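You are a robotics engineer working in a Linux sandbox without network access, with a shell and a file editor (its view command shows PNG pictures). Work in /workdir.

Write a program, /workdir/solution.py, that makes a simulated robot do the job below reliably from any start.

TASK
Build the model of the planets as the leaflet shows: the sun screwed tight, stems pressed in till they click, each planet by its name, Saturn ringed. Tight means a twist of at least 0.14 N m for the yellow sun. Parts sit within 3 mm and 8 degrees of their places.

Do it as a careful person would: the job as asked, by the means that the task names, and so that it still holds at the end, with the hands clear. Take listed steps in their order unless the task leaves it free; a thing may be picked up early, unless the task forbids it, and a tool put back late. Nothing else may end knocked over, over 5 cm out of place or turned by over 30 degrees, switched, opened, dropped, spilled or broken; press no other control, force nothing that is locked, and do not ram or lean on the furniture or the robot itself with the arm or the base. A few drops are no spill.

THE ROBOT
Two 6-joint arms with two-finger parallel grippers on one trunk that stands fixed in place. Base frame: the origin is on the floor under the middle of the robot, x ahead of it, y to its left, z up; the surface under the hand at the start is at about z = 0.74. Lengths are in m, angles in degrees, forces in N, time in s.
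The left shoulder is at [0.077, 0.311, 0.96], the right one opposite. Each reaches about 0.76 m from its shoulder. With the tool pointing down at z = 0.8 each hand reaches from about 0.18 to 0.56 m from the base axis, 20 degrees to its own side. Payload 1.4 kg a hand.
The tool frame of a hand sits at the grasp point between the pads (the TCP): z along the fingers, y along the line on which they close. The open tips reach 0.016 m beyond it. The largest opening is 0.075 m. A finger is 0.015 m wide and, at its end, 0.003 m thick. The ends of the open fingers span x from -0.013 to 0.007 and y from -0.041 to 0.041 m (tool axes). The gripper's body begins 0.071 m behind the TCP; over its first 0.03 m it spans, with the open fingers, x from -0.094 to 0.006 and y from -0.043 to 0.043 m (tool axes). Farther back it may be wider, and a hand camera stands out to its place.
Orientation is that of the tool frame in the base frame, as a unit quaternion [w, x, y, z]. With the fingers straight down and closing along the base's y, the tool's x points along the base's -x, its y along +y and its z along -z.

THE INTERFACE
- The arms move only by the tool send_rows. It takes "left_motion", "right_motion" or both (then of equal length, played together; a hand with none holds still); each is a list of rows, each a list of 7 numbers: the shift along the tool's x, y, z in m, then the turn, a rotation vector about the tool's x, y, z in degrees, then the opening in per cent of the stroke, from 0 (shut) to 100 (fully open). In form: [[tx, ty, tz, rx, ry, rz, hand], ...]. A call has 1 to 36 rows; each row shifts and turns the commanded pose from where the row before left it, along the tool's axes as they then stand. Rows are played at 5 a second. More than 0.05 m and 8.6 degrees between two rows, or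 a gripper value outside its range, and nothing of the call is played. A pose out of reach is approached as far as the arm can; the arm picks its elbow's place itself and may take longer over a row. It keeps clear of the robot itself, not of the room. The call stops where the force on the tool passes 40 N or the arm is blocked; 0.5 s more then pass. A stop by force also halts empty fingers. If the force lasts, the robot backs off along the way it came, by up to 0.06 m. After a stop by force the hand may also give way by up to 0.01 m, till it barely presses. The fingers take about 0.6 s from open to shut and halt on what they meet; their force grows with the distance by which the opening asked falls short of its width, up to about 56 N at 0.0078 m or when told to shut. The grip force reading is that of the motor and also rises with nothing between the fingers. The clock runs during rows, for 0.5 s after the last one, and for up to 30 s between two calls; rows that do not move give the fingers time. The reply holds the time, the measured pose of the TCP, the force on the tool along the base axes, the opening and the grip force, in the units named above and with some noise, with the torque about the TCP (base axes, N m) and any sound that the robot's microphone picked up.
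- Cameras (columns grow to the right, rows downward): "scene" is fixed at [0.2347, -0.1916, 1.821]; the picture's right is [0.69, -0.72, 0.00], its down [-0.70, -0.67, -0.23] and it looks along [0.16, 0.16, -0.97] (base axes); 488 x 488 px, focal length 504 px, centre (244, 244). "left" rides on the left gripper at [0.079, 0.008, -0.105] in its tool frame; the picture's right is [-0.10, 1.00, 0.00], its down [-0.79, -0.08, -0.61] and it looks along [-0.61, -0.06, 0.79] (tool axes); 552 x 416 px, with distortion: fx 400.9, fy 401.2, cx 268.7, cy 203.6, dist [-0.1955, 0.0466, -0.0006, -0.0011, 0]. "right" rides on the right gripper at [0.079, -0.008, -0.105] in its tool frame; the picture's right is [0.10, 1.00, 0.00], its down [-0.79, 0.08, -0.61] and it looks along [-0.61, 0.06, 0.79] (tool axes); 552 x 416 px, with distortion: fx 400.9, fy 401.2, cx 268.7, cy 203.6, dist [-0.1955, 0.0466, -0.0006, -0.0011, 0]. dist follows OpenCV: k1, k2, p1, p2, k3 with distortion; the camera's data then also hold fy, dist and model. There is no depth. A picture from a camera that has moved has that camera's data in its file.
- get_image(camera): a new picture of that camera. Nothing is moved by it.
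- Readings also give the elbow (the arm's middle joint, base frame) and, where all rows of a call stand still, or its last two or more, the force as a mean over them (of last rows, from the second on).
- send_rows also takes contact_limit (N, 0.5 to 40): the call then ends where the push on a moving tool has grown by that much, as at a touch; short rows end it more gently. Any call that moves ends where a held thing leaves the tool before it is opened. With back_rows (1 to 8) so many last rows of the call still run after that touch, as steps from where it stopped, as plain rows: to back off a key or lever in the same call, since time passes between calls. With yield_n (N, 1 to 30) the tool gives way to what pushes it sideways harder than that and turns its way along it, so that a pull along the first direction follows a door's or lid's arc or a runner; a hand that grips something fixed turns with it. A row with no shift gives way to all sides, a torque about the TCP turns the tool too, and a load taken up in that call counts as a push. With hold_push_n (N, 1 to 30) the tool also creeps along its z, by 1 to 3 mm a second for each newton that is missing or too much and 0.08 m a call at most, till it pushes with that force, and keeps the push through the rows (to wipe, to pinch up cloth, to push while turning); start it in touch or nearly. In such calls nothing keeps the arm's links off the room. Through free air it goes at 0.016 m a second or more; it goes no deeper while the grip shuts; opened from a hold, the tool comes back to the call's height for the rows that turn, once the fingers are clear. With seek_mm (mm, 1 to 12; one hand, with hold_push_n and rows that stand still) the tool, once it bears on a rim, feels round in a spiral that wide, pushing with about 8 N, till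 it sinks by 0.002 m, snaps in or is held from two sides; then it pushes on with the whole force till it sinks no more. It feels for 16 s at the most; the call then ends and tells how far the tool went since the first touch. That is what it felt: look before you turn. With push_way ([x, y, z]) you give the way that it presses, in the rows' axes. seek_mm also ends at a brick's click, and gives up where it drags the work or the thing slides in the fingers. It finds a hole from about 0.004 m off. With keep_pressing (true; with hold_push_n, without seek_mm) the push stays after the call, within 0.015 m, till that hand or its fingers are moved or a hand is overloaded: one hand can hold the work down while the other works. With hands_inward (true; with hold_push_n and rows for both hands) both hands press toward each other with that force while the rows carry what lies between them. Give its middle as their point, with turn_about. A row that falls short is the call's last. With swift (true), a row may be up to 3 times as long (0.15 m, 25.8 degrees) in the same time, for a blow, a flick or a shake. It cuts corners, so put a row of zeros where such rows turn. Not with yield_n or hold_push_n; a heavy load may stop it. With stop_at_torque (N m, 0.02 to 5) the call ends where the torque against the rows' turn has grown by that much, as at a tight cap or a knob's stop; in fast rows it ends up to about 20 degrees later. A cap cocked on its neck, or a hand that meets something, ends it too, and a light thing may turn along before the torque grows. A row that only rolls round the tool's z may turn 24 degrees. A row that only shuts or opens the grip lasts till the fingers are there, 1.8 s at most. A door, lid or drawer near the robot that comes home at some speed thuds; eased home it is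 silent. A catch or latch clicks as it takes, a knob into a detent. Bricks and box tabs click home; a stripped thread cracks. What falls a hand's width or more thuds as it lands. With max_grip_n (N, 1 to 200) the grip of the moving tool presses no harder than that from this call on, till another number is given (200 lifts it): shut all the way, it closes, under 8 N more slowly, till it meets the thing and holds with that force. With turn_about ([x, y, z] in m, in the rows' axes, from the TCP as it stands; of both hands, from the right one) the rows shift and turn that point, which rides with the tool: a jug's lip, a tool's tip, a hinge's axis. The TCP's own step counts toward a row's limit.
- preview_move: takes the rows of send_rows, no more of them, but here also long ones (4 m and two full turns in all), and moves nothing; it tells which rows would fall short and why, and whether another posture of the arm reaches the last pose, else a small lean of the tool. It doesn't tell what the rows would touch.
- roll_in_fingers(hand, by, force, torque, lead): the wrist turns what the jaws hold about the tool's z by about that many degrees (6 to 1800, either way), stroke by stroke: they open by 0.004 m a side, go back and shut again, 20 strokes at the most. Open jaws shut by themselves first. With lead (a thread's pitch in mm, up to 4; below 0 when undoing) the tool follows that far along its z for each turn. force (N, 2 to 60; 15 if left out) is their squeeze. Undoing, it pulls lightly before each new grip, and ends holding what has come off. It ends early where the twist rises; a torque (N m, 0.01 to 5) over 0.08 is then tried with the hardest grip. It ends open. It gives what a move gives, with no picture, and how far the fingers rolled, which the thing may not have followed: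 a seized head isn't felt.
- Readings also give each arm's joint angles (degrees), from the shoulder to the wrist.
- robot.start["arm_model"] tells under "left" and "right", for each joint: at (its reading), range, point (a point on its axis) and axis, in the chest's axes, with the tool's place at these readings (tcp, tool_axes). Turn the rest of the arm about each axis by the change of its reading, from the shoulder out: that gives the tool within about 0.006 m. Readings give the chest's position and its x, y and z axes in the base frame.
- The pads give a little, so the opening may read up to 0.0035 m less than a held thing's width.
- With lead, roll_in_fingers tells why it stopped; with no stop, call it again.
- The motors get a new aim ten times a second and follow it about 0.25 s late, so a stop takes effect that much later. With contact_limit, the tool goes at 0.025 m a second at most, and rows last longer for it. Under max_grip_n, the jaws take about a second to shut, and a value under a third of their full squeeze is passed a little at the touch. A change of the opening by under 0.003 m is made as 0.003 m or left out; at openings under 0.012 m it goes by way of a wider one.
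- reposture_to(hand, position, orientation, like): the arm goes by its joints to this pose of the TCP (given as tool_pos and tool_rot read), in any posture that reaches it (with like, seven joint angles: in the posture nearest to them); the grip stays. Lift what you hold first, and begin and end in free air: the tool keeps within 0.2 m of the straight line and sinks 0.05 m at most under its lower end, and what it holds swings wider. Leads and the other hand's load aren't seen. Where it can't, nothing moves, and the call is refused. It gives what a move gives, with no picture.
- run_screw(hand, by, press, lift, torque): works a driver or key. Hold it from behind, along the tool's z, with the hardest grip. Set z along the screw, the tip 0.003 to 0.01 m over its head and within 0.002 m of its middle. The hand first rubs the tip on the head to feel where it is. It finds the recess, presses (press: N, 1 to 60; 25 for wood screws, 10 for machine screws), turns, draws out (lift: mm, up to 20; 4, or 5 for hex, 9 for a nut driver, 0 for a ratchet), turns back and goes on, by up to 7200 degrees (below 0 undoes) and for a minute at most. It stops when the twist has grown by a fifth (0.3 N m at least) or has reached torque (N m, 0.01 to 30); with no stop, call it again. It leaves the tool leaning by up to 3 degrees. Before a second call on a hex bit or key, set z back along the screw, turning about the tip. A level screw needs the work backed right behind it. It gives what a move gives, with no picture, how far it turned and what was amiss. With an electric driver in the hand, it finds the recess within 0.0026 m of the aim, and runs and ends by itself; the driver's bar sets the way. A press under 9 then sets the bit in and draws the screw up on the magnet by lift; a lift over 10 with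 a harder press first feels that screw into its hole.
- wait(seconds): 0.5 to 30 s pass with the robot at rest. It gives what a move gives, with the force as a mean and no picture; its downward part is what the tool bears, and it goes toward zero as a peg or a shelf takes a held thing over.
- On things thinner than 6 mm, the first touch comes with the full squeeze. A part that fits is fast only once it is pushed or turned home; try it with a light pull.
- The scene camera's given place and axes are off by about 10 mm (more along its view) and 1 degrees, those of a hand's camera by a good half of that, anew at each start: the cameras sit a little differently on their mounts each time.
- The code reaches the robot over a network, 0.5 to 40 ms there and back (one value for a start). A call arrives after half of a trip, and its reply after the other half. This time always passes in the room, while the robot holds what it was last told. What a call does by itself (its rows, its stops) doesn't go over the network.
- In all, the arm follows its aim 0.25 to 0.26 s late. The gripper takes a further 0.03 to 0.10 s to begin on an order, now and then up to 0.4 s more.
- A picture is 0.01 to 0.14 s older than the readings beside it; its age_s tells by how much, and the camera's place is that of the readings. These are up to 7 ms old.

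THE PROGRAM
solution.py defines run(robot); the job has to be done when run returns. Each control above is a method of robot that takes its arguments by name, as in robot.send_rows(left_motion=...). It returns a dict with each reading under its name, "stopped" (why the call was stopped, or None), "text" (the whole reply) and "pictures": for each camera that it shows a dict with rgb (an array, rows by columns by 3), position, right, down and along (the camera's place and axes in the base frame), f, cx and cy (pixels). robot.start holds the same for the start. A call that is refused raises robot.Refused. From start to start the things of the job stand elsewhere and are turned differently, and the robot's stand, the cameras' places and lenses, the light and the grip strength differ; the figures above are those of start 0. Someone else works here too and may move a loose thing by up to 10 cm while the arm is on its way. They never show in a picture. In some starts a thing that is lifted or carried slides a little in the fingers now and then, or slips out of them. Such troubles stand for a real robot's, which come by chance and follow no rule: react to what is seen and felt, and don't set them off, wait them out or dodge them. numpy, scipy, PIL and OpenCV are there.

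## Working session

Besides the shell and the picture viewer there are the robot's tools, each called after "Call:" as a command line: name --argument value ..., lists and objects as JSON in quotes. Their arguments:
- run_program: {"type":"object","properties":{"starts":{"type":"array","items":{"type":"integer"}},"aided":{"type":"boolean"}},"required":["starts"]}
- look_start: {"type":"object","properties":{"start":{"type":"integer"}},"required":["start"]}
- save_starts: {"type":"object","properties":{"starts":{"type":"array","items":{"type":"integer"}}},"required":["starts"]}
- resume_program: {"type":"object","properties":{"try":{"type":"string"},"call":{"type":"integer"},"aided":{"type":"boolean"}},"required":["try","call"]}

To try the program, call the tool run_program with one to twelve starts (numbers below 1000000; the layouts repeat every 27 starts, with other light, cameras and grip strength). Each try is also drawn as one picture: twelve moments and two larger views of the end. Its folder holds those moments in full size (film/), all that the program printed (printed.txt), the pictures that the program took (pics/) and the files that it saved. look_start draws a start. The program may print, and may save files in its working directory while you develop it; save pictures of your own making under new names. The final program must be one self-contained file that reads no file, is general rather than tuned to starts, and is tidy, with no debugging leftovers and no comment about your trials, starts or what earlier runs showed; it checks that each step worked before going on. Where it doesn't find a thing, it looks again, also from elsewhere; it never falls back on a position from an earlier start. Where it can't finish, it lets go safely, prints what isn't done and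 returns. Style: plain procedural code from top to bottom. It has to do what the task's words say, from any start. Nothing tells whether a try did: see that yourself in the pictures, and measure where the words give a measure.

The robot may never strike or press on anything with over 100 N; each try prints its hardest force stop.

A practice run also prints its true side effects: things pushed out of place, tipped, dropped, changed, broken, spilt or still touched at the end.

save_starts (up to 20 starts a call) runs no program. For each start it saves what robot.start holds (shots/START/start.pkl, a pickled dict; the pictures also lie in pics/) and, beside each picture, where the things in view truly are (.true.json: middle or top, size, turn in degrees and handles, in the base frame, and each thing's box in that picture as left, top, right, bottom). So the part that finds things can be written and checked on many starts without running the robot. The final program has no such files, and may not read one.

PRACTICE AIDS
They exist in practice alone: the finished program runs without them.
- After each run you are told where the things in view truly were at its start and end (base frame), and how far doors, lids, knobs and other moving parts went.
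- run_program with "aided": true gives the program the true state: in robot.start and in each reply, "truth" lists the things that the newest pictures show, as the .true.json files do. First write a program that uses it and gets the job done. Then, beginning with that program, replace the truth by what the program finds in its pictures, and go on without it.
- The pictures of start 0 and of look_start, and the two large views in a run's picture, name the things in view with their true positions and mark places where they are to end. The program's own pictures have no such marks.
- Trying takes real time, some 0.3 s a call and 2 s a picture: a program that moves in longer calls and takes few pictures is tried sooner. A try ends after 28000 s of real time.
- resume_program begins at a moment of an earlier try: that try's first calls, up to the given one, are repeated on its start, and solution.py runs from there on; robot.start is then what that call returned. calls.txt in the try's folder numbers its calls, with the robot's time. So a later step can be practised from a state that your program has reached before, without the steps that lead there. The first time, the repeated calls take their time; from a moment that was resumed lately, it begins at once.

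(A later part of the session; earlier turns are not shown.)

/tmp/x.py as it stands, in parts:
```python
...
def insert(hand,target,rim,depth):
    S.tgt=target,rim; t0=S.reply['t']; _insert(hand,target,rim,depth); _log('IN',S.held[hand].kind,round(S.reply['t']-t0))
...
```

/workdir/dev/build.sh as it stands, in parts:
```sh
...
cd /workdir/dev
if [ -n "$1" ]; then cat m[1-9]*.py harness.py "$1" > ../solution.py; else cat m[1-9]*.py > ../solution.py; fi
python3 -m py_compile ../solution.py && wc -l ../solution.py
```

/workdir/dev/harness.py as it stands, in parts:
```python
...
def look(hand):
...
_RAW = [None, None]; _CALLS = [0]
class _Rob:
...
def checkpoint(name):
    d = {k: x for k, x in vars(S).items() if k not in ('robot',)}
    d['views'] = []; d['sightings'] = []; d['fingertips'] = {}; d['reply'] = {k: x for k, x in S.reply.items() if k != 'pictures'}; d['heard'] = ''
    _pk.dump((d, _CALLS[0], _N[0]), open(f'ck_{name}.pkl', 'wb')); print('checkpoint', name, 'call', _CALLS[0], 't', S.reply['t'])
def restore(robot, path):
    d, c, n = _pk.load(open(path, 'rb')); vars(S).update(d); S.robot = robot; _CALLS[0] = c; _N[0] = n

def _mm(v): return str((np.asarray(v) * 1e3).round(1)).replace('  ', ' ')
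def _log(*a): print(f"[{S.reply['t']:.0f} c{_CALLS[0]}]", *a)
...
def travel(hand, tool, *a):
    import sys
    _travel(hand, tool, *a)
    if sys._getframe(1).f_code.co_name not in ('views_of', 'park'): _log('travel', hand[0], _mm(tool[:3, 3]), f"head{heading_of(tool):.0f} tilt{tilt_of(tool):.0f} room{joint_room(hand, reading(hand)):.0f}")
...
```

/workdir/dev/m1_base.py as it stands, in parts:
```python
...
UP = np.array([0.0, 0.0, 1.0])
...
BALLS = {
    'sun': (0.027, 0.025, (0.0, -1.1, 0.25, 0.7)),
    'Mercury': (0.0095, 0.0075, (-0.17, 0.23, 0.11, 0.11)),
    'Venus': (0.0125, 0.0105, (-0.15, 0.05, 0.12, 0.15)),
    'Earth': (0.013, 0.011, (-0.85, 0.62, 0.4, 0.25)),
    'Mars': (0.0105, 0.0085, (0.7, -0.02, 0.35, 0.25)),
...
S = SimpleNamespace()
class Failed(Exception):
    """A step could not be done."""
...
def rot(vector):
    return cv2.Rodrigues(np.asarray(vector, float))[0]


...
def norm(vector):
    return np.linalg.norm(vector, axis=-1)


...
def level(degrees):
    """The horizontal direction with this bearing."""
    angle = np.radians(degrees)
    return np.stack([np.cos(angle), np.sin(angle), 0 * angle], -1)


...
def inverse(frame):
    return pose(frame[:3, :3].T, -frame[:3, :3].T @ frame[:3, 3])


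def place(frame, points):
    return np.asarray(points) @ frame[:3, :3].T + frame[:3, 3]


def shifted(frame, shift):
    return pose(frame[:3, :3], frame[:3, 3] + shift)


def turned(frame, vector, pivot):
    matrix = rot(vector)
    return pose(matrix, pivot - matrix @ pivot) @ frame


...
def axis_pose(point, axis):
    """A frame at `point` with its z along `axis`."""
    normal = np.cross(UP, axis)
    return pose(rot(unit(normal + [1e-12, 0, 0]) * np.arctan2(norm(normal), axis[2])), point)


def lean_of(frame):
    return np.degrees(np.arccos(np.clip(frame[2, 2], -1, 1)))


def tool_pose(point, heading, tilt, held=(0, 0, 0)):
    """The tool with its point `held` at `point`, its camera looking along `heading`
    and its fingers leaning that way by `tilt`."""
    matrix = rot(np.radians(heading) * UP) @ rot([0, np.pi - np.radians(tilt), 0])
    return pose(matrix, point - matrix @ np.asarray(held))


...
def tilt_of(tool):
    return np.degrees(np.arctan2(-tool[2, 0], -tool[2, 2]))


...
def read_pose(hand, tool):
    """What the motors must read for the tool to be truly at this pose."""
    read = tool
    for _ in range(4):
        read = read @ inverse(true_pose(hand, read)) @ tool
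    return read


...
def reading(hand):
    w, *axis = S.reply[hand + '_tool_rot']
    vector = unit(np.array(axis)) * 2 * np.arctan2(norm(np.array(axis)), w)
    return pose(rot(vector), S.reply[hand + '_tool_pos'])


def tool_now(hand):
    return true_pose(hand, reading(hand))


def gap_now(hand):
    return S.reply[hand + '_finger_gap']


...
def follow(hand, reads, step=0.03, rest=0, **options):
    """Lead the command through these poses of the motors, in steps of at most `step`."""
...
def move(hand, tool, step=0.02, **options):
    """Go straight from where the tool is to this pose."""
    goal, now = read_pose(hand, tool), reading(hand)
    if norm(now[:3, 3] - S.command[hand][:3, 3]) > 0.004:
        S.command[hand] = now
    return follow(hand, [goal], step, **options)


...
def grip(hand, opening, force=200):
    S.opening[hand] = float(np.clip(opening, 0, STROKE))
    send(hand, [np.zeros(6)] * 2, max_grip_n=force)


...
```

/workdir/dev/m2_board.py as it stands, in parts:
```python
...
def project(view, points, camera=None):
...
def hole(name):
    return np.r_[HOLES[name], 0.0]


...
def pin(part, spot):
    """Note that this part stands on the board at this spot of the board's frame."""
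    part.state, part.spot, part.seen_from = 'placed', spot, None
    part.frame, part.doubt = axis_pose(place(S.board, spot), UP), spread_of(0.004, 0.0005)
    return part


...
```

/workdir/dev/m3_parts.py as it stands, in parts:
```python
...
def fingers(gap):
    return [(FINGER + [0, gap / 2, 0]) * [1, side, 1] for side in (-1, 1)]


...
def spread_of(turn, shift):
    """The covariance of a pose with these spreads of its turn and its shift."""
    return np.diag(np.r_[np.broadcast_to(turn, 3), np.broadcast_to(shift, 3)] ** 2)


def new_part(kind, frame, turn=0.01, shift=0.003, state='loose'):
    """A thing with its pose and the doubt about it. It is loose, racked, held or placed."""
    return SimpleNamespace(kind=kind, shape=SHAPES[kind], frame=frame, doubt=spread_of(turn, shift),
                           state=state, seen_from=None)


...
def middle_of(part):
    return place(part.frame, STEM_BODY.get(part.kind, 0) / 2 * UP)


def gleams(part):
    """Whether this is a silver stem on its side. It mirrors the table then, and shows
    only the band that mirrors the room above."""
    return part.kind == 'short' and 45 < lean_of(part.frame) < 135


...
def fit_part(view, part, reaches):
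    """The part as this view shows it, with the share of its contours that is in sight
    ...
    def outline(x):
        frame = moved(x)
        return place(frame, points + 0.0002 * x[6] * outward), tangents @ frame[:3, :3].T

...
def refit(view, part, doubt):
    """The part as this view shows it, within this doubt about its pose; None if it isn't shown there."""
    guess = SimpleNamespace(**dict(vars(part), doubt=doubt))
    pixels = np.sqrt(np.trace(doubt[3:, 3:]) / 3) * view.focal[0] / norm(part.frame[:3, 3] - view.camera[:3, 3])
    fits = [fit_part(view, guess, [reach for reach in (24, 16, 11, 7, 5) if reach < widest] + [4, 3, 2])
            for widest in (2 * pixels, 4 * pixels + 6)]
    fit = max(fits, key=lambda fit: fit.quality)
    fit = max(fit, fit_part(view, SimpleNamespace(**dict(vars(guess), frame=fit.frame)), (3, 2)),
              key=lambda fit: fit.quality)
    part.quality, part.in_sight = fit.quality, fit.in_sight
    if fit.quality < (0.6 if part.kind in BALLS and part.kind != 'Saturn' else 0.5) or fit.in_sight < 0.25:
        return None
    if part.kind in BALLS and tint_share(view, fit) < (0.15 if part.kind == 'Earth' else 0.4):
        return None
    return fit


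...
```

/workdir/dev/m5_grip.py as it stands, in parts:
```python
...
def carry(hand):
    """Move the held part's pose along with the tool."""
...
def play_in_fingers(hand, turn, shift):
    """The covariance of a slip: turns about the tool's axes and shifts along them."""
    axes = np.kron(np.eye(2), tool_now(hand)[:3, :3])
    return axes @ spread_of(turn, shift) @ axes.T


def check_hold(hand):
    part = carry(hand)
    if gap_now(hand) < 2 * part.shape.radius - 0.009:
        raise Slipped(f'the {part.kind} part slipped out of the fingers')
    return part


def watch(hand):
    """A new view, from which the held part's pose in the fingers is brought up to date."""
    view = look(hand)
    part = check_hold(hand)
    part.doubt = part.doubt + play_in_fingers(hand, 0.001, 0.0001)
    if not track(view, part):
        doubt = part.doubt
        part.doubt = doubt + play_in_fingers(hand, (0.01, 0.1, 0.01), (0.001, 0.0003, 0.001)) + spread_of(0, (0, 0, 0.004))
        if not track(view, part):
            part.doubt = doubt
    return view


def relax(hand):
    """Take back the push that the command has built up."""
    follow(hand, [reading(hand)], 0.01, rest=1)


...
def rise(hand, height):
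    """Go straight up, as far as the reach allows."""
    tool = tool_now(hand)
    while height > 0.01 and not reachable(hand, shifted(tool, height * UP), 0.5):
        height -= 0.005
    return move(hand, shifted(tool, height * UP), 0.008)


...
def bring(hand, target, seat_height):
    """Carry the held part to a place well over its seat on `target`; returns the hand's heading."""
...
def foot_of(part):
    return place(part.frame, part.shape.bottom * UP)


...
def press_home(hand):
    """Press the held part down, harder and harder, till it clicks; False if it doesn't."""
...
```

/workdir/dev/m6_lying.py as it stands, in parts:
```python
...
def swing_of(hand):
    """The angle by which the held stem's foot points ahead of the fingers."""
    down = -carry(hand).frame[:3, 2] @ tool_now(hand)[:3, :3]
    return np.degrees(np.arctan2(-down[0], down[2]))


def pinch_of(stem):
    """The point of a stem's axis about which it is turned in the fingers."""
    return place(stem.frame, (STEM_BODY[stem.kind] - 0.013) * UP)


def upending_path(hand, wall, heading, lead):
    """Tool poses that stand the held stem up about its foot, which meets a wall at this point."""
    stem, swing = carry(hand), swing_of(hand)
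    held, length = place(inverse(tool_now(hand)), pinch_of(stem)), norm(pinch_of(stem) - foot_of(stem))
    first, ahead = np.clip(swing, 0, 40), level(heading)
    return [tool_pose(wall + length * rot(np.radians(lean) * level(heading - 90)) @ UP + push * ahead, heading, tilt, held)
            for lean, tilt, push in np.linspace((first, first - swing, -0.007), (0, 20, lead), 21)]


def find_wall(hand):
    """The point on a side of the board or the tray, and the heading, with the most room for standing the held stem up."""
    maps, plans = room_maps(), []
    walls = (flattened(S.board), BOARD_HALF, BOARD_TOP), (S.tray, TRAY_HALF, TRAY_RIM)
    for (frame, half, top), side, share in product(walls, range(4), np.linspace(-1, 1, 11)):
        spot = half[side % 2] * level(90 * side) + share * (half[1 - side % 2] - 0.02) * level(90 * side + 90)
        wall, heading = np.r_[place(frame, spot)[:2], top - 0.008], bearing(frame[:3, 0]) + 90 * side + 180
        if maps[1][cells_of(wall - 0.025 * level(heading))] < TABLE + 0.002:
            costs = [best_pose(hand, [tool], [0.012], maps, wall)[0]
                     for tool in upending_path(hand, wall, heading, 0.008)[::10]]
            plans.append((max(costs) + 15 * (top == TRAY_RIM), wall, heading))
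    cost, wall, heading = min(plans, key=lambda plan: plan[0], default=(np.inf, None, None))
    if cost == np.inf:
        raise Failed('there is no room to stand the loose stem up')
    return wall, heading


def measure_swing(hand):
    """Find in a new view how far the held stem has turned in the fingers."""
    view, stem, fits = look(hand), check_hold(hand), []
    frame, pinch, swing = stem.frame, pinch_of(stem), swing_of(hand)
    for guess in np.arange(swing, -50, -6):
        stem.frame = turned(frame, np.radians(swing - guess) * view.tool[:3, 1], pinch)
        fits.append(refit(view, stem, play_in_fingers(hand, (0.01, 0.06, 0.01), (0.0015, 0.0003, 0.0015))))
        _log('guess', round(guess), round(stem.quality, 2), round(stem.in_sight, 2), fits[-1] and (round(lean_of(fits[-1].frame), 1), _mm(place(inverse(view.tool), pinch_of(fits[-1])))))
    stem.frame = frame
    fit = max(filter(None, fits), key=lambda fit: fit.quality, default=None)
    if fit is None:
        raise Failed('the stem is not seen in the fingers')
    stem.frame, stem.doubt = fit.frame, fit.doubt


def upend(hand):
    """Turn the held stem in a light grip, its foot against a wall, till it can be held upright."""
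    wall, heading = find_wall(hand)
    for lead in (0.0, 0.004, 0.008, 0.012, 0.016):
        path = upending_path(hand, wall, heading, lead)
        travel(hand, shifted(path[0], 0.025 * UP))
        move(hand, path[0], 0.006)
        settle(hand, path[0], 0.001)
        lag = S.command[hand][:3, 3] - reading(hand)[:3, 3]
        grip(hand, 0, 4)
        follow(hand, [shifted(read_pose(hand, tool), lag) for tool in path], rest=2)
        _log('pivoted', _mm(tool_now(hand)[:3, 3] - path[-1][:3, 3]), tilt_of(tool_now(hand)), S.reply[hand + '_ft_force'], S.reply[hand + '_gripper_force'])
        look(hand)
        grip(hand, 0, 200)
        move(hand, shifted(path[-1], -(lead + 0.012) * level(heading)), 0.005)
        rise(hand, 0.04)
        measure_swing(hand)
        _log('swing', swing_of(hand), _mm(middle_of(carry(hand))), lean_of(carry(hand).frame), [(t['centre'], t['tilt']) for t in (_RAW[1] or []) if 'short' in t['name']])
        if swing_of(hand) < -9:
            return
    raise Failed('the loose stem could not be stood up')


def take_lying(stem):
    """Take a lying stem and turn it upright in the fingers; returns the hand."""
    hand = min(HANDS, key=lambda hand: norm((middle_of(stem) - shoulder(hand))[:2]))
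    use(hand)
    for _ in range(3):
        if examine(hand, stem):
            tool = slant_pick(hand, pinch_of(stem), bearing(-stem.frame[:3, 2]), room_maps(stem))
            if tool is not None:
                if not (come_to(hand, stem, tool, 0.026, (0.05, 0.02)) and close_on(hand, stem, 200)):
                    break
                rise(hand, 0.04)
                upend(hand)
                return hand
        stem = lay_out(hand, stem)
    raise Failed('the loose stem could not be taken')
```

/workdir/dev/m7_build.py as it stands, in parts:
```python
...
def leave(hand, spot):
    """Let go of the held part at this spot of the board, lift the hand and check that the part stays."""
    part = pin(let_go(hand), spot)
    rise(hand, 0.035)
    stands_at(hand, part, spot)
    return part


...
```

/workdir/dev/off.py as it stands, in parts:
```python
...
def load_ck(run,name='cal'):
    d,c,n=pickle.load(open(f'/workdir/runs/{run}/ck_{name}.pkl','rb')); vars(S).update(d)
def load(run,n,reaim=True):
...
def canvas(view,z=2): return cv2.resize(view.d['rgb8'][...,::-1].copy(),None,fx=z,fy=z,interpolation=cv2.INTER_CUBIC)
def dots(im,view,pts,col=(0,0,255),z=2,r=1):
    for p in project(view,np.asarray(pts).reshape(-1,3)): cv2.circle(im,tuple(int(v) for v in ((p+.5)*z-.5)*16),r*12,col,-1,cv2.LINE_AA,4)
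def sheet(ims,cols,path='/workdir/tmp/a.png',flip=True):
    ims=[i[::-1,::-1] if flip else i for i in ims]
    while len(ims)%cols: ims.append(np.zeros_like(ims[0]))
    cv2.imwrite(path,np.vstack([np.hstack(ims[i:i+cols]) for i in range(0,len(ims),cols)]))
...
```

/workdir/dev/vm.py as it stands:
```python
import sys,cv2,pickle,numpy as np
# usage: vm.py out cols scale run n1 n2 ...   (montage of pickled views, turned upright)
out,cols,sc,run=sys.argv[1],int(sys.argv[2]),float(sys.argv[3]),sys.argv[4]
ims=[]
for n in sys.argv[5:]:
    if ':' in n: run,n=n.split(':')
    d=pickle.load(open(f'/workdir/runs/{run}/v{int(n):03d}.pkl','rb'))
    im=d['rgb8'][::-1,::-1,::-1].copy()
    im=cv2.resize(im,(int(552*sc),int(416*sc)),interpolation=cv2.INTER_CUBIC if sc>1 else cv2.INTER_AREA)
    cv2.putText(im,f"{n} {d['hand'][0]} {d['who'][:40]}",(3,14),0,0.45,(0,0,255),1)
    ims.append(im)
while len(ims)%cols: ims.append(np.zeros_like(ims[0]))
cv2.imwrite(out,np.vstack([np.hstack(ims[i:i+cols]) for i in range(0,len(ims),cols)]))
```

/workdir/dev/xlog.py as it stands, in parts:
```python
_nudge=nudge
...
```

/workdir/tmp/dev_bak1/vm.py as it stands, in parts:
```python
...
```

```bash
cd /workdir && python3 dev/vm.py tmp/a.png 2 1.4 027_start3 263 264 265 266; sed -n '1160,1173p' runs/027_start3/calls.txt | cut -c1-200
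```

```text
1160 1327.9 s send_rows
1161 1328.6 s send_rows
1162 1329.3 s send_rows
1163 1330.0 s send_rows
1164 1330.8 s send_rows
1165 1331.5 s send_rows
1166 1332.4 s send_rows
1167 1337.5 s send_rows
1168 1337.5 s get_image
1169 1338.5 s send_rows
1170 1339.6 s send_rows
1171 1341.1 s send_rows
1172 1341.1 s get_image
1173 1347.3 s send_rows
```

View /workdir/tmp/a.png

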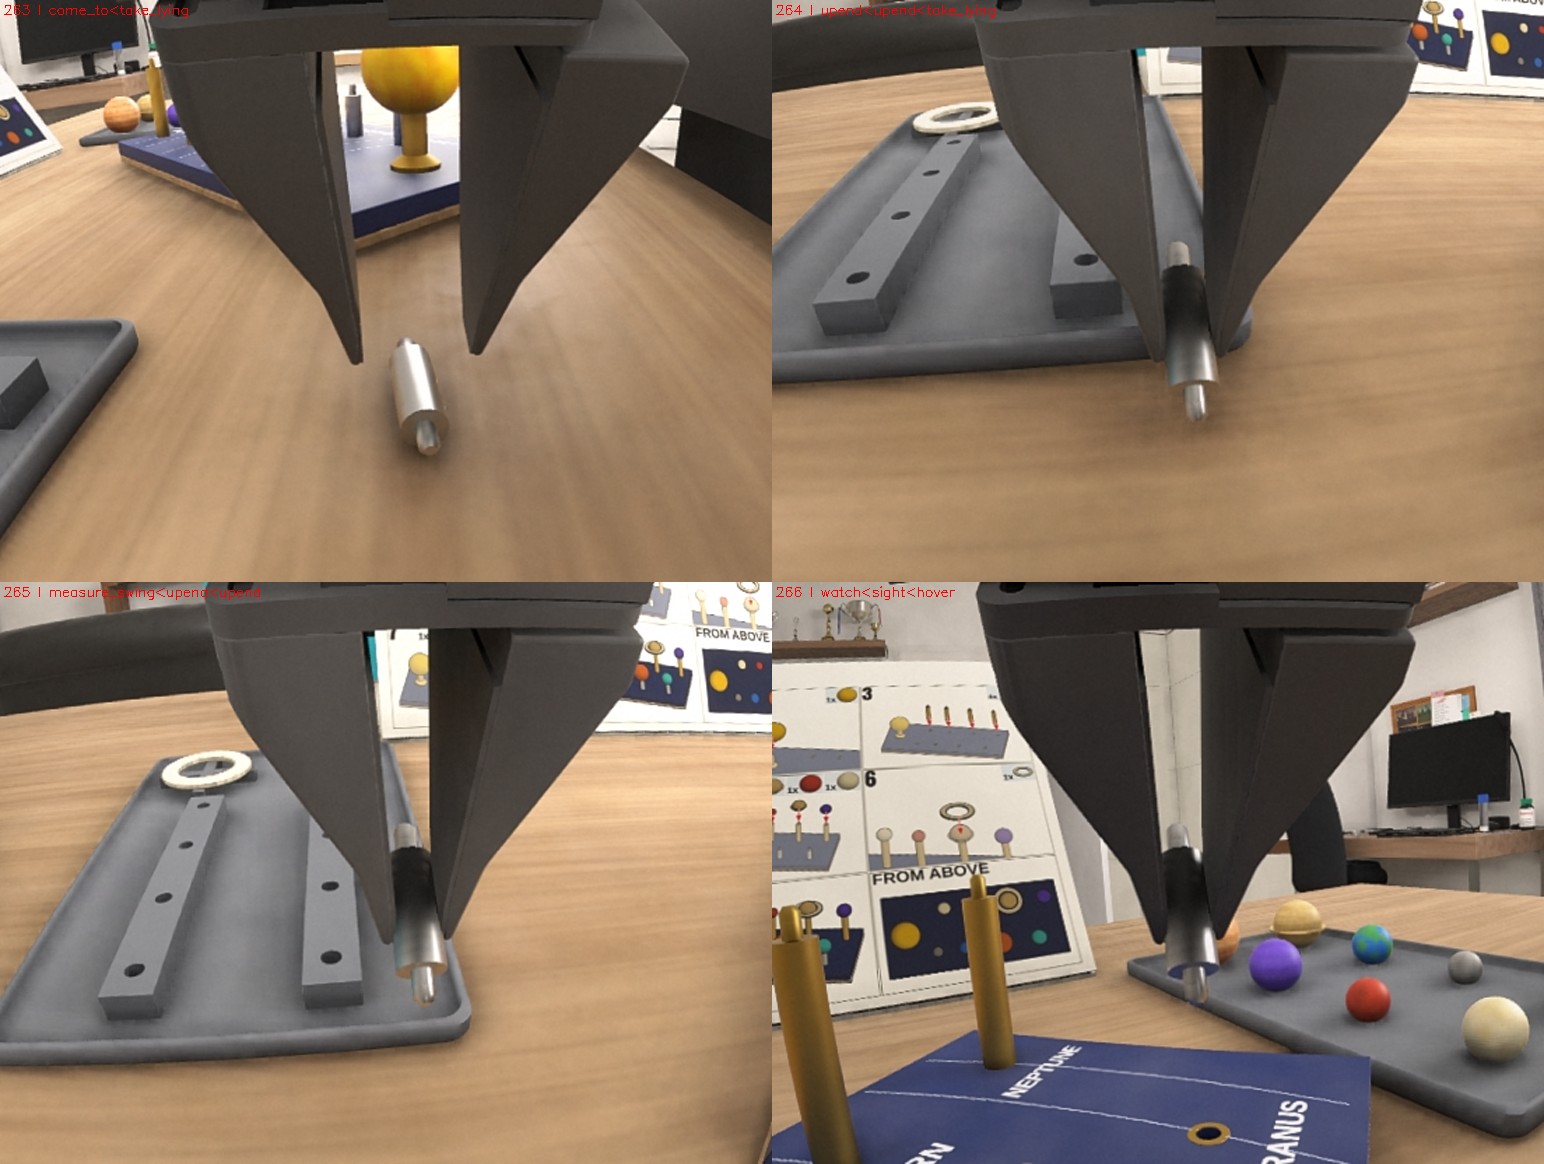

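```bash
cd /workdir && cat > /tmp/t10.py <<'E'
exec(open('/workdir/dev/off.py').read())
run=sys.argv[1]; load_ck(run,sys.argv[2]); hand='left'; stem=S.held[hand]
held=place(inverse(stem.carrier),pinch_of(stem)); print(held)
for n in map(int,sys.argv[3:]):
    v=load(run,n); tool_now=lambda h: v.tool; res=[]
    for sw in range(-110,111,8):
        down=v.tool[:3,:3]@[-np.sin(np.radians(sw)),0,np.cos(np.radians(sw))]
        stem.frame=axis_pose(place(v.tool,held)+0.017*down,-down); stem.carrier=v.tool
        g=SimpleNamespace(**dict(vars(stem),doubt=play_in_fingers(hand,(0.01,0.06,0.01),(0.002,0.0003,0.002))))
        f=fit_part(v,g,(11,7,5,4,3,2)); d=-f.frame[:3,2]@v.tool[:3,:3]
        res.append((round(f.quality,2),round(f.in_sight,2),sw,round(np.degrees(np.arctan2(-d[0],d[2])),1),(place(inverse(v.tool),pinch_of(f))*1e3).round(1).tolist()))
    print(n,tilt_of(v.tool),[(t['centre'],t['tilt']) for t in (v.d['truth'] or []) if 'short' in t['name']][:1]); [print('  ',*r) for r in sorted(res,reverse=True)[:6]]
E
python3 /tmp/t10.py 027_start3 picked 264 265 266; grep "short/held" runs/023_start3/printed.txt | cut -c1-150 | awk 'NR%3==0' | head -20
```

```text
[ 0.0007 -0.      0.0114]
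264 19.33766262097914 [([0.398, 0.305, 0.756], 118)]
   0.56 0.5 82 86.0 [2.5, -0.0, 14.3]
   0.46 0.56 90 95.2 [1.6, -0.2, 12.9]
   0.44 0.84 -78 -79.9 [-1.3, -0.6, 10.3]
   0.39 0.87 -94 -86.4 [0.5, -0.2, 8.7]
   0.39 0.83 -86 -83.5 [-0.7, -0.4, 9.8]
   0.35 0.87 -102 -96.0 [1.7, -0.2, 10.8]
265 19.33924060447566 [([0.395, 0.306, 0.804], 118)]
   0.46 0.59 -62 -61.7 [-1.9, -0.1, 11.0]
   0.45 0.57 -54 -55.7 [-1.9, 0.0, 10.5]
   0.37 0.48 98 97.9 [3.7, -0.4, 9.7]
   0.36 0.8 -70 -62.2 [6.3, -0.5, 5.2]
   0.36 0.48 -14 -13.1 [1.6, -0.4, 10.6]
   0.35 0.83 -78 -74.2 [-1.5, -0.7, 7.8]
266 47.38056856852296 [([0.451, -0.07, 0.82], 146)]
   0.67 0.61 106 100.0 [1.3, -0.1, 12.6]
   0.67 0.59 98 99.5 [1.2, -0.1, 12.8]
   0.64 0.59 90 98.9 [1.2, -0.0, 12.8]
   0.59 0.86 -86 -81.9 [-1.9, 0.1, 11.0]
   0.54 0.8 -78 -81.0 [-2.4, 0.1, 11.7]
   0.44 0.59 -62 -62.0 [-2.1, -0.1, 11.2]
[1076 c915] v201 short/held FAIL q0.46 s0.27 at[320.7 61.5 792.1] d[0. 0. 0.] lean0.5 intool[-2.9 -0.4 24.5]
[1080 c921] v203 short/held ok q0.58 s0.27 at[317.7 64.6 775.4] d[ 0.  0.1 -0. ] lean0.4 intool[-2.6 -0.3 23.9]
[1112 c956] v209 short/held ok q0.62 s0.41 at[532.9 318.9 796.4] d[ 0.1 -0.2 1.4] lean0.7 intool[ 0.4 -0. 26.5]
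[1120 c962] v212 short/held ok q0.68 s0.41 at[351.8 24.5 779.5] d[ 0. -0.1 0.1] lean0.3 intool[ 0.2 -0.2 26.9]
[1155 c998] v218 short/held ok q0.74 s0.46 at[577.8 322.7 804. ] d[-0.4 -0.3 -2.8] lean0.5 intool[ 3.8 0.1 25.7]
[1165 c1006] v221 short/held ok q0.54 s0.45 at[394.8 -25.3 778.6] d[-0.1 -0.1 0.1] lean0.2 intool[ 3.1 -0.1 26.4]
[1172 c1018] v224 short/held ok q0.59 s0.45 at[397.1 -23.4 771. ] d[-0. -0. 0.] lean0.1 intool[ 3. -0.1 26.6]
[1178 c1029] v227 short/held FAIL q0.46 s0.45 at[396. -25.4 775.3] d[0. 0. 0.] lean0.5 intool[ 2.9 -0.2 26.8]
[1183 c1037] v229 short/held ok q0.56 s0.45 at[396.4 -25.9 773. ] d[-0.2 -0.  0.5] lean0.4 intool[ 3.2 -0.1 26. ]
[1190 c1049] v232 short/held ok q0.63 s0.45 at[397.3 -25. 772.3] d[-0.1 -0.  0.1] lean1.6 intool[ 2.8 -0.2 26.8]
[1196 c1059] v235 short/held ok q0.63 s0.45 at[397.2 -23.4 772.7] d[ 0.  0.1 -0.1] lean1.6 intool[ 3. -0.1 26.1]
[1202 c1071] v238 short/held ok q0.59 s0.45 at[398. -23.2 771.5] d[ 0. -0. -0.] lean1.4 intool[ 3.1 -0. 26. ]
[1208 c1081] v241 short/held ok q0.61 s0.45 at[396.4 -23.3 773. ] d[-0. 0. 0.] lean1.4 intool[ 3.1 -0. 26.1]
```

```bash
cd /workdir && cat > /tmp/t11.py <<'E'
exec(open('/workdir/dev/off.py').read())
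_fo=fit_outline; last=[None]
def fit_outline(view,outline,*a):
    r=_fo(view,outline,*a); last[0]=(outline(r[0])[0],r[2]); return r
ims=[]
for a in sys.argv[1:]:
    run,n=a.split(':'); d=pickle.load(open(f'/workdir/runs/{run}/v{int(n):03d}.pkl','rb')); vars(S).update(d['extra']); S.board=d['board']
    v=load(run,int(n)); p=S.held[v.hand]; p.frame=v.tool@inverse(p.carrier)@p.frame; tool_now=lambda h:v.tool
    p.doubt=p.doubt+play_in_fingers(v.hand,0.01,0.0005)
    f=fit_part(v,p,(5,4,3,2)); z=4; c=project(v,middle_of(p))
    for draw in (0,1):
        im=canvas(v,z)
        if draw: dots(im,v,last[0][0][last[0][1]],(0,255,0),z,2); dots(im,v,last[0][0][~last[0][1]],(0,0,255),z,2)
        ims.append(cv2.getRectSubPix(im,(260,700),tuple(c*z)))
    print(n,f.quality,f.in_sight)
sheet(ims,len(ims))
E
python3 /tmp/t11.py 023_start3:212 023_start3:221 023_start3:227
```

```text
212 0.6756756756756757 0.4065934065934066
221 0.5365853658536586 0.45054945054945056
227 0.4634146341463415 0.45054945054945056
```

View /workdir/tmp/a.png

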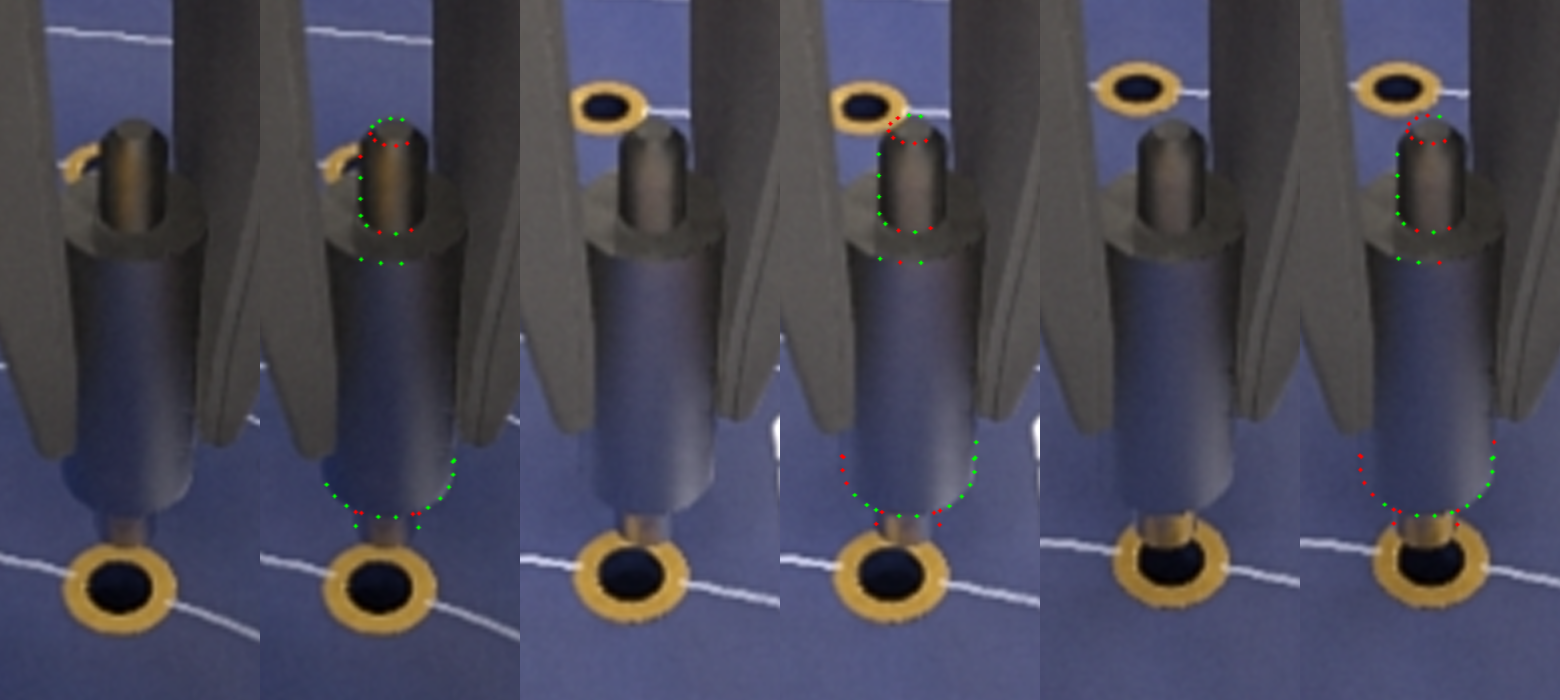

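```bash
cd /workdir/dev
python3 - <<'E'
s=open('m6_lying.py').read()
a=s.index('def upending_path'); b=s.index('def find_wall')
s=s[:a]+'''def upending_path(hand, wall, heading):
    """Tool poses that stand the held stem up about its foot, which meets a wall at this point."""
    stem, swing = carry(hand), swing_of(hand)
    held, length = place(inverse(tool_now(hand)), pinch_of(stem)), norm(pinch_of(stem) - foot_of(stem))
    first = np.clip(swing, 0, 40)
    return [tool_pose(wall + rot(np.radians(lean) * level(heading - 90)) @ (length * UP) - back * level(heading),
                      heading, tilt, held)
            for lean, tilt, back in np.linspace((first, first - swing, 0), (0, 20, 0.003), 17)]


'''+s[b:]
s=s.replace("upending_path(hand, wall, heading, 0.008)[::10]","upending_path(hand, wall, heading)[::8]")
a=s.index('def measure_swing'); b=s.index('def take_lying')
s=s[:a]+'''def measure_swing(hand):
    """Find in a new view how far the held stem has turned in the fingers."""
    view, stem, fits = look(hand), check_hold(hand), []
    frame, pinch, swing = stem.frame, pinch_of(stem), swing_of(hand)
    for guess in np.arange(-48, 105, 8):
        stem.frame = turned(frame, np.radians(swing - guess) * view.tool[:3, 1], pinch)
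        fits.append(refit(view, stem, play_in_fingers(hand, (0.01, 0.06, 0.01), (0.002, 0.0003, 0.002))))
    stem.frame = frame
    fit = max(filter(None, fits), key=lambda fit: fit.quality, default=None)
    if fit is None:
        raise Failed('the stem is not seen in the fingers')
    stem.frame, stem.doubt = fit.frame, fit.doubt


def trace(hand, path, lag):
    """Follow these poses one by one, with a command that makes up for the tool's lag but doesn't
    press downward. Returns that lag."""
    for tool in path:
        goal = read_pose(hand, tool)
        follow(hand, [shifted(goal, lag)], 0.006)
        _log('  trace', _mm(tool_now(hand)[:3, 3] - tool[:3, 3]), _mm(lag), round(tilt_of(tool_now(hand))), S.reply[hand + '_ft_force'])
        lag = np.clip(lag + 0.5 * (goal[:3, 3] - reading(hand)[:3, 3]), (-0.012, -0.012, -0.002), 0.012)
    return lag


def upend(hand):
    """Turn the held stem in a light grip, its foot against a wall, till it can be held upright."""
    wall, heading = find_wall(hand)
    ahead = level(heading)
    for attempt in range(4):
        path = upending_path(hand, wall + attempt * (0.002 * ahead - 0.001 * UP), heading)
        travel(hand, shifted(path[0], 0.025 * UP - 0.02 * ahead))
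        lag = trace(hand, [shifted(path[0], max(back - 0.008, 0) * UP - back * ahead)
                           for back in np.linspace(0.02, 0, 9)], np.zeros(3))
        grip(hand, 0, 4)
        trace(hand, path, lag)
        look(hand)
        grip(hand, 0, 200)
        move(hand, shifted(path[-1], 0.004 * UP - 0.012 * ahead), 0.005)
        rise(hand, 0.04)
        checkpoint('pivoted')
        for t in (0, 10, 35, 20):
            move(hand, tool_pose(path[-1][:3, 3] + 0.05 * UP, heading, t)); look(hand)
        measure_swing(hand)
        _log('swing', swing_of(hand), _mm(middle_of(carry(hand))), lean_of(carry(hand).frame), [(t['centre'], t['tilt']) for t in (_RAW[1] or []) if 'short' in t['name']])
        if -38 < swing_of(hand) < -9:
            return
        if not -9 <= swing_of(hand) < 75:
            break
    raise Failed('the loose stem could not be stood up')


'''+s[b:]
open('m6_lying.py','w').write(s)
s=open('m3_parts.py').read()
s=s.replace("return part.kind == 'short' and 45 < lean_of(part.frame) < 135","return part.kind == 'short' and part.state == 'loose' and 45 < lean_of(part.frame) < 135")
s=s.replace("""    if fit.quality < (0.6 if part.kind in BALLS and part.kind != 'Saturn' else 0.5) or fit.in_sight < 0.25:
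""","""    least = 0.6 if not part.shape.tubes else 0.5 if part.state == 'loose' else 0.4
    if fit.quality < least or fit.in_sight < 0.25:
""")
open('m3_parts.py','w').write(s)
s=open('m5_grip.py').read()
a=s.index('def watch'); b=s.index('def relax')
s=s[:a]+'''def watch(hand):
    """A new view, from which the held part's pose in the fingers is brought up to date."""
    view, part = look(hand), check_hold(hand)
    slip = play_in_fingers(hand, (0.01, 0.1, 0.01), (0.001, 0.0003, 0.001)) + spread_of(0, (0, 0, 0.004))
    fit, slid = [refit(view, part, part.doubt + play) for play in (play_in_fingers(hand, 0.001, 0.0001), slip)]
    if fit is None or slid is not None and slid.quality > fit.quality + 0.12:
        fit = slid
    if fit is not None:
        part.frame, part.doubt = fit.frame, fit.doubt
    return view


'''+s[b:]
open('m5_grip.py','w').write(s)
s=open('harness.py').read()
s+='''_watch = watch
def watch(hand):
    p = carry(hand); f0 = p.frame; Q = []
    global refit
    _r = refit
    def refit(v, q, d):
        f = _r(v, q, d); Q.append(f"{q.quality:.2f}{'' if f else '!'}"); return f
    try: v = _watch(hand)
    finally: refit = _r
    _log(f"v{v.n} {p.kind}/held q{'/'.join(Q)} s{p.in_sight:.2f} d{_mm(v.tool[:3, :3].T @ (p.frame[:3, 3] - f0[:3, 3]))} lean{lean_of(p.frame):.1f} intool{_mm(place(inverse(v.tool), p.frame[:3, 3]))} gap{gap_now(hand)}")
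    return v
'''
open('harness.py','w').write(s)
E
cat > x12.py <<'E'
def run(robot):
    restore(_Rob(robot),'/workdir/runs/027_start3/ck_picked.pkl')
    hand='left'
    upend(hand); checkpoint('up')
    target = pin(new_part('hole', np.eye(4)), hole('Uranus'))
    bring(hand,target,0)
    insert(hand, target, 0, 0.003)
    _log(press_home(hand))
    S.placed['Uranus'] = leave(hand, hole('Uranus')); checkpoint('in')
E
cat xlib.py xlog.py x12.py > /tmp/x.py; ./build.sh /tmp/x.py
```

```text
2086 ../solution.py
```

Call:
resume_program --try "027_start3" --call 1158 --aided true

```text
start 3: the program crashed; ended at 1455 s after 166 calls; force stops 0; side effects: sm stem0 is still touched; picture: runs/028_start3/film.png
truly, at the start (base frame, m): planet board middle [0.515, 0.083, 0.77], turned -84.0 degrees; grey planet middle [0.513, -0.276, 0.754], turned -89.0 degrees; cream planet middle [0.447, -0.197, 0.757], turned -89.0 degrees; blue planet middle [0.581, -0.274, 0.757], turned -89.0 degrees; red planet middle [0.512, -0.196, 0.755], turned -89.0 degrees; orange planet middle [0.652, -0.193, 0.766], turned -89.0 degrees; planet ring middle [0.632, 0.41, 0.755], turned -90.0 degrees; beige planet middle [0.653, -0.273, 0.762], turned -89.0 degrees; teal planet middle [0.448, -0.277, 0.76], turned -89.0 degrees; purple planet middle [0.58, -0.194, 0.759], turned -89.0 degrees; short silver stem middle [0.391, 0.317, 0.749], turned 156.0 degrees; long gold stem middle [0.435, 0.4, 0.786], turned -90.0 degrees; short silver stem middle [0.48, 0.33, 0.771], turned -90.0 degrees; long gold stem middle [0.48, 0.4, 0.786], turned -90.0 degrees; short silver stem middle [0.525, 0.33, 0.771], turned -90.0 degrees; long gold stem middle [0.525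, 0.4, 0.786], turned -90.0 degrees
truly, at the end (base frame, m): planet board middle [0.399, 0.041, 0.77], turned -47.0 degrees; grey planet middle [0.513, -0.276, 0.754], turned -89.0 degrees; cream planet middle [0.447, -0.197, 0.757], turned -89.0 degrees; blue planet middle [0.581, -0.274, 0.757], turned -89.0 degrees; red planet middle [0.512, -0.196, 0.755], turned -89.0 degrees; orange planet middle [0.652, -0.193, 0.766], turned -89.0 degrees; planet ring middle [0.644, 0.414, 0.755], turned -87.0 degrees; beige planet middle [0.653, -0.273, 0.762], turned -89.0 degrees; teal planet middle [0.448, -0.277, 0.76], turned -89.0 degrees; purple planet middle [0.58, -0.194, 0.759], turned -89.0 degrees; short silver stem middle [0.41, 0.306, 0.815], turned -55.0 degrees; long gold stem middle [0.395, 0.112, 0.79], turned -132.0 degrees; short silver stem middle [0.317, 0.071, 0.775], turned -140.0 degrees; long gold stem middle [0.432, 0.072, 0.79], turned -135.0 degrees; short silver stem middle [0.352, 0.033, 0.775], turned -136.0 degrees; long gold stem middle [0.48, 0.02, 0.79], turned -135.0 degrees
0]   trace [-2.9 -0.1 4.6] [-0.6 -1. -2. ] -24 [-4.6, 0.5, 5.8]
[1433 c1291]   trace [-4.7 0.  4.9] [ 0.8 -1. -2. ] -25 [-5.2, 0.3, 2.2]
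[1433 c1292]   trace [-3.7 0.  4.8] [ 3. -0.9 -2. ] -26 [-8.6, 0.3, 3.4]
[1434 c1293]   trace [ 0.1 -0.5 4.7] [ 4.7 -0.9 -2. ] -25 [-4.6, 0.2, 2.5]
[1435 c1294] l {'max_grip_n': 4} stop: None F [0.4, 0.5, 2.2] gap 0.0113 tool [407.3 299.1 775.5] tilt-25.1 cmd-read [ 4.4 -0.5 -7.2] []
[1436 c1295]   trace [ 0.1 -0.5 4.9] [ 4.5 -0.7 -2. ] -25 [1.4, 0.6, 1.4]
[1436 c1296]   trace [-1.4 -0.4 3.7] [ 4.4 -0.5 -2. ] -23 [8.2, 0.9, 1.1]
[1437 c1297]   trace [-3. -0.6 2.2] [ 5. -0.3 -2. ] -20 [7.2, 0.9, -0.2]
[1438 c1298]   trace [-0.8 0.7 0.3] [ 6.3 0. -2. ] -18 [3.7, 0.2, 2.3]
[1439 c1299]   trace [ 2.7 0.3 -1.1] [ 6.6 -0.3 -2. ] -14 [7.4, 0.9, -1.1]
[1439 c1300]   trace [ 1.3 0.4 -2.8] [ 5.2 -0.5 -1.6] -12 [3.9, -0.7, -0.2]
[1440 c1301]   trace [-0.  0.1 -3.8] [ 4.5 -0.7 -0.4] -9 [3.4, 0.4, -1.0]
[1441 c1302]   trace [-0. -0.2 -1.7] [ 4.5 -0.8 1.3] -7 [2.2, 0.1, -0.9]
[1442 c1303]   trace [-1.2 -1. -1.2] [ 4.5 -0.7 2. ] -4 [6.3, 0.9, -3.2]
[1442 c1304]   trace [-2.2 0.3 -0.3] [ 5. -0.2 2.3] -1 [6.4, -0.3, -2.8]
[1443 c1305]   trace [-2.6 0.2 0. ] [ 6.1 -0.3 2.2] 1 [6.7, -0.3, -1.3]
[1444 c1306]   trace [-3. -0.4 -0.4] [ 7.4 -0.4 2. ] 3 [0.5, -0.7, -0.8]
[1444 c1307]   trace [ 9.9 -0.3 0.9] [ 8.8 -0.1 1.8] 9 [4.4, -0.1, -0.8]
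[1445 c1308]   trace [ 4.8 -0.3 -1. ] [ 3.9 -0.2 1.4] 11 [3.5, -0.8, -1.7]
[1446 c1309]   trace [2.4 0.4 0.5] [ 1.5 -0.1 1.8] 14 [2.7, -0.7, -0.9]
[1446 c1310]   trace [1.4 0.4 0.6] [ 0.3 -0.3 1.5] 17 [6.1, -0.9, -2.1]
[1447 c1311]   trace [-0.2 0.5 0.1] [-0.4 -0.6 1.2] 19 [4.0, -0.5, -1.2]
[1448 c1313] l {'max_grip_n': 200} stop: None F [1.7, 0.0, -0.8] gap 0.0105 tool [413.1 299.5 778.3] tilt19.4 cmd-read [-0.4 -0.7 1.1] []
checkpoint pivoted call 1315 t 1450.7
[1455 c1324] swing 63.11787225183889 [417. 298.6 816.5] 83.03992006452253 [([0.41, 0.306, 0.815], 82), ([0.317, 0.071, 0.775], 0), ([0.352, 0.033, 0.775], 0)]
Traceback (most recent call last):
  File "solution.py", line 2081, in run
    upend(hand); checkpoint('up')
    ~~~~~^^^^^^
  File "solution.py", line 1838, in upend
    raise Failed('the loose stem could not be stood up')
<run_path>.Failed: the loose stem could not be stood up
```

```bash
cd /workdir && head -70 runs/028_start3/printed.txt | cut -c1-200
```

```text
[1326 c1159] travel l [380.9 300.7 798.6] head-2 tilt-26 room9
[1327 c1160]   trace [3.1 0.1 2.6] [0. 0. 0.] -25 [-0.7, -0.6, 0.3]
[1328 c1161]   trace [-0.4 0.3 -0.2] [-1.6 -0.1 -1.2] -26 [-6.9, -0.2, 0.7]
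[1329 c1162]   trace [-1.8 0.1 -0.2] [-1.3 -0.2 -1.1] -26 [-3.6, -0.3, -0.3]
[1330 c1163]   trace [-0.3 0.1 -0.9] [-0.4 -0.2 -1. ] -26 [-3.1, -0.1, 0.6]
[1330 c1164]   trace [-0.7 0.1 -0.2] [-0.2 -0.3 -0.5] -26 [-4.4, 0.3, 0.7]
[1331 c1165]   trace [-2.9 0.7 2. ] [ 0.1 -0.3 -0.4] -26 [-4.0, 0.1, 0.8]
[1332 c1166]   trace [-1.9 0.6 2. ] [ 1.5 -0.6 -1.4] -27 [-5.4, -0.7, 2.3]
[1332 c1167]   trace [-2.9 0.4 2. ] [ 2.5 -0.8 -2. ] -27 [-5.3, -0.1, 1.5]
[1333 c1168]   trace [-0.4 0.3 2. ] [ 3.8 -1. -2. ] -27 [-6.7, -0.5, 2.1]
[1334 c1169] l {'max_grip_n': 4} stop: None F [4.6, -0.3, -1.6] gap 0.0113 tool [400.5 300.9 776. ] tilt-27.3 cmd-read [ 4.1 -1.9 -4.7] []
[1335 c1170]   trace [-0.6 0.5 2.3] [ 4. -1.2 -2. ] -27 [-2.3, -0.1, 0.3]
[1335 c1171]   trace [-1.9 -0.7 0.6] [ 4.2 -1.4 -2. ] -25 [-4.0, 0.4, 2.4]
[1336 c1172]   trace [-3.1 -0.6 -0.5] [ 5. -1. -2.] -23 [3.1, -0.1, -1.9]
[1337 c1173]   trace [-4.5 0.5 -1.8] [ 6.5 -0.7 -2. ] -21 [2.7, 0.2, -1.6]
[1338 c1174]   trace [-3.6 0.2 -2.5] [ 8.6 -0.8 -1.4] -18 [3.3, -0.6, -0.1]
[1338 c1175]   trace [-1.6 -1. -1.8] [10.3 -0.8 -0.4] -15 [-5.8, -0.4, 1.5]
[1339 c1176]   trace [-0.1 -0.3 -1.8] [11. -0.3 0.1] -12 [-1.1, -1.2, -0.6]
[1340 c1177]   trace [ 0.2 -0.6 -1.6] [10.9 -0.1 0.7] -9 [4.3, -0.7, -0.8]
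[1340 c1178]   trace [ 0.8 -0.9 -0.6] [10.7 0.2 1.3] -6 [2.1, -0.4, -0.1]
[1341 c1179]   trace [ 4.4 -0. -0.3] [10.2 0.6 1.3] -2 [2.9, -0.8, -0.9]
[1342 c1180]   trace [8.3 0.7 0.7] [8. 0.6 1.2] 2 [6.7, -0.4, -1.3]
[1343 c1181]   trace [3.9 0.2 0. ] [3.9 0.1 0.9] 5 [6.2, 0.7, -1.0]
[1343 c1182]   trace [ 1.9 0.6 -0.3] [ 1.9 -0.  0.8] 8 [6.4, 0.4, -1.6]
[1344 c1183]   trace [ 0.3 -1.5 -0.4] [ 1. -0.3 0.9] 11 [2.8, 0.0, 1.8]
[1345 c1184]   trace [ 0.3 -0.2 -0. ] [0.8 0.4 1. ] 14 [5.3, 0.4, -2.4]
[1345 c1185]   trace [ 1.4 -0.5 0.2] [0.6 0.5 1. ] 17 [6.2, -0.2, -2.9]
[1346 c1186]   trace [-0.6 1.3 -0.6] [-0.  0.8 0.9] 20 [6.6, -0.4, -2.6]
[1347 c1188] l {'max_grip_n': 200} stop: None F [2.4, -0.3, -1.1] gap 0.0105 tool [405.7 301. 780.1] tilt19.7 cmd-read [ 0.8 -0.4 1.6] []
checkpoint pivoted call 1190 t 1349.7
[1354 c1199] swing 63.74339436102941 [412.1 297.7 822.8] 84.13654720542904 [([0.406, 0.305, 0.821], 83), ([0.317, 0.071, 0.775], 0), ([0.352, 0.033, 0.775], 0)]
[1360 c1201] travel l [383.1 300.5 797.7] head-2 tilt-24 room11
[1361 c1202]   trace [ 3.2 -0.8 5.7] [0. 0. 0.] -23 [-2.7, 0.1, 1.8]
[1362 c1203]   trace [-0.1 -0.  4.1] [-1.6 0.3 -2. ] -23 [-2.3, -0.7, 0.1]
[1362 c1204]   trace [-0.5 0.1 4. ] [-1.6 0.4 -2. ] -23 [-3.7, -0.3, 0.8]
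[1363 c1205]   trace [0.7 0.2 3.9] [-1.3 0.3 -2. ] -23 [-4.3, 0.3, 0.5]
[1364 c1206]   trace [0.3 0.1 3.1] [-1.7 0.2 -2. ] -23 [-4.6, -0.1, 0.5]
[1364 c1207]   trace [-0.1 0.3 2.9] [-1.8 0.1 -2. ] -23 [-3.4, 0.4, 0.4]
[1365 c1208]   trace [ 0.5 -1.  3.5] [-1.7 -0.1 -2. ] -23 [-9.8, -0.1, 1.4]
[1366 c1209]   trace [ 0.5 -0.  3.3] [-2.  0.4 -2. ] -23 [-3.1, -0.5, 0.1]
[1367 c1210]   trace [ 0.3 -0.4 4.2] [-2.2 0.4 -2. ] -23 [-3.9, 0.3, 1.5]
[1368 c1211] l {'max_grip_n': 4} stop: None F [-2.6, -0.1, 1.1] gap 0.0113 tool [403.5 299. 776.8] tilt-23.0 cmd-read [-2.6 1.1 -6. ] []
[1368 c1212]   trace [ 0.4 -0.7 4.1] [-2.3 0.6 -2. ] -23 [-2.1, 0.7, -0.8]
[1369 c1213]   trace [-1.9 -0.1 1.4] [-2.5 1. -2. ] -21 [4.8, -0.1, -0.3]
[1370 c1214]   trace [-0.1 -0.2 1.4] [-1.6 1. -2. ] -18 [5.7, -0.1, -1.7]
[1370 c1215]   trace [0. 0.2 0.6] [-1.6 1.1 -2. ] -16 [5.0, -0.2, -1.1]
[1371 c1216]   trace [-0.2 0.  0.4] [-1.6 1. -2. ] -13 [7.5, -0.6, -2.6]
[1372 c1217]   trace [-0.7 0.2 0.5] [-1.5 1. -2. ] -10 [4.3, -1.3, -1.8]
[1373 c1218]   trace [-2.3 0.4 0.6] [-1.2 1. -2. ] -8 [-3.9, -0.8, 0.6]
[1373 c1219]   trace [-2.1 -0.4 0.5] [-0.  0.8 -2. ] -6 [2.7, -0.6, 0.2]
[1374 c1220]   trace [2.1 0.4 1.1] [ 1. 1. -2.] -2 [7.7, -0.4, -2.7]
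[1375 c1221]   trace [3. 0.7 1.5] [-0.1 0.8 -2. ] 1 [7.6, -0.9, -1.2]
[1376 c1222]   trace [1. 0.8 1.2] [-1.5 0.5 -2. ] 3 [7.0, -0.8, -2.4]
[1376 c1223]   trace [ 0.9 -0.2 1.2] [-2. 0. -2.] 6 [7.1, -1.1, -2.1]
[1377 c1224]   trace [ 0.3 -0.4 1.2] [-2.5 0.1 -2. ] 9 [4.8, 0.0, -1.3]
[1378 c1225]   trace [-0.3 -0.3 0.1] [-2.6 0.3 -2. ] 11 [2.0, -0.7, -0.5]
[1378 c1226]   trace [-1.1 -0.4 1.4] [-2.5 0.4 -2. ] 14 [3.6, 0.3, -1.8]
[1379 c1227]   trace [-0.2 -0.  1.1] [-1.9 0.6 -2. ] 17 [6.5, -1.7, -3.4]
[1380 c1228]   trace [0.1 0.2 0.7] [-1.8 0.7 -2. ] 20 [5.3, -0.3, -1.9]
[1381 c1230] l {'max_grip_n': 200} stop: None F [1.8, -0.8, -0.7] gap 0.0105 tool [408.5 300. 781.3] tilt20.0 cmd-read [-1.5 0.2 -3. ] []
checkpoint pivoted call 1232 t 1383.5
[1388 c1241] swing 63.678824573198106 [413. 299.3 818.5] 83.71392679176073 [([0.407, 0.305, 0.816], 83), ([0.317, 0.071, 0.775], 0), ([0.352, 0.033, 0.775], 0)]
[1394 c1243] travel l [385.3 300.4 796.2] head-2 tilt-24 room12
[1395 c1244]   trace [ 0.1 -1.7 3.6] [0. 0. 0.] -24 [-3.1, 0.7, 0.3]
[1395 c1245]   trace [ 0.7 -0.7 1.3] [-0.1 0.8 -1.8] -24 [-2.9, -0.5, 0.8]
[1396 c1246]   trace [ 0.2 -0.3 0.2] [-0.5 1.1 -2. ] -24 [-3.3, -1.2, 0.0]
[1397 c1247]   trace [1.8 0.5 0.1] [-0.6 1.3 -2. ] -24 [-3.4, -0.8, 0.4]
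[1398 c1248]   trace [-0.1 0.4 1.7] [-1.5 1. -2. ] -24 [-3.2, 0.4, 0.4]
[1398 c1249]   trace [-2.2 0.1 3.8] [-1.4 0.9 -2. ] -24 [-3.5, -0.3, 1.6]
[1399 c1250]   trace [-4.  0.4 4.1] [-0.4 0.8 -2. ] -25 [-6.4, 0.9, 2.9]
```

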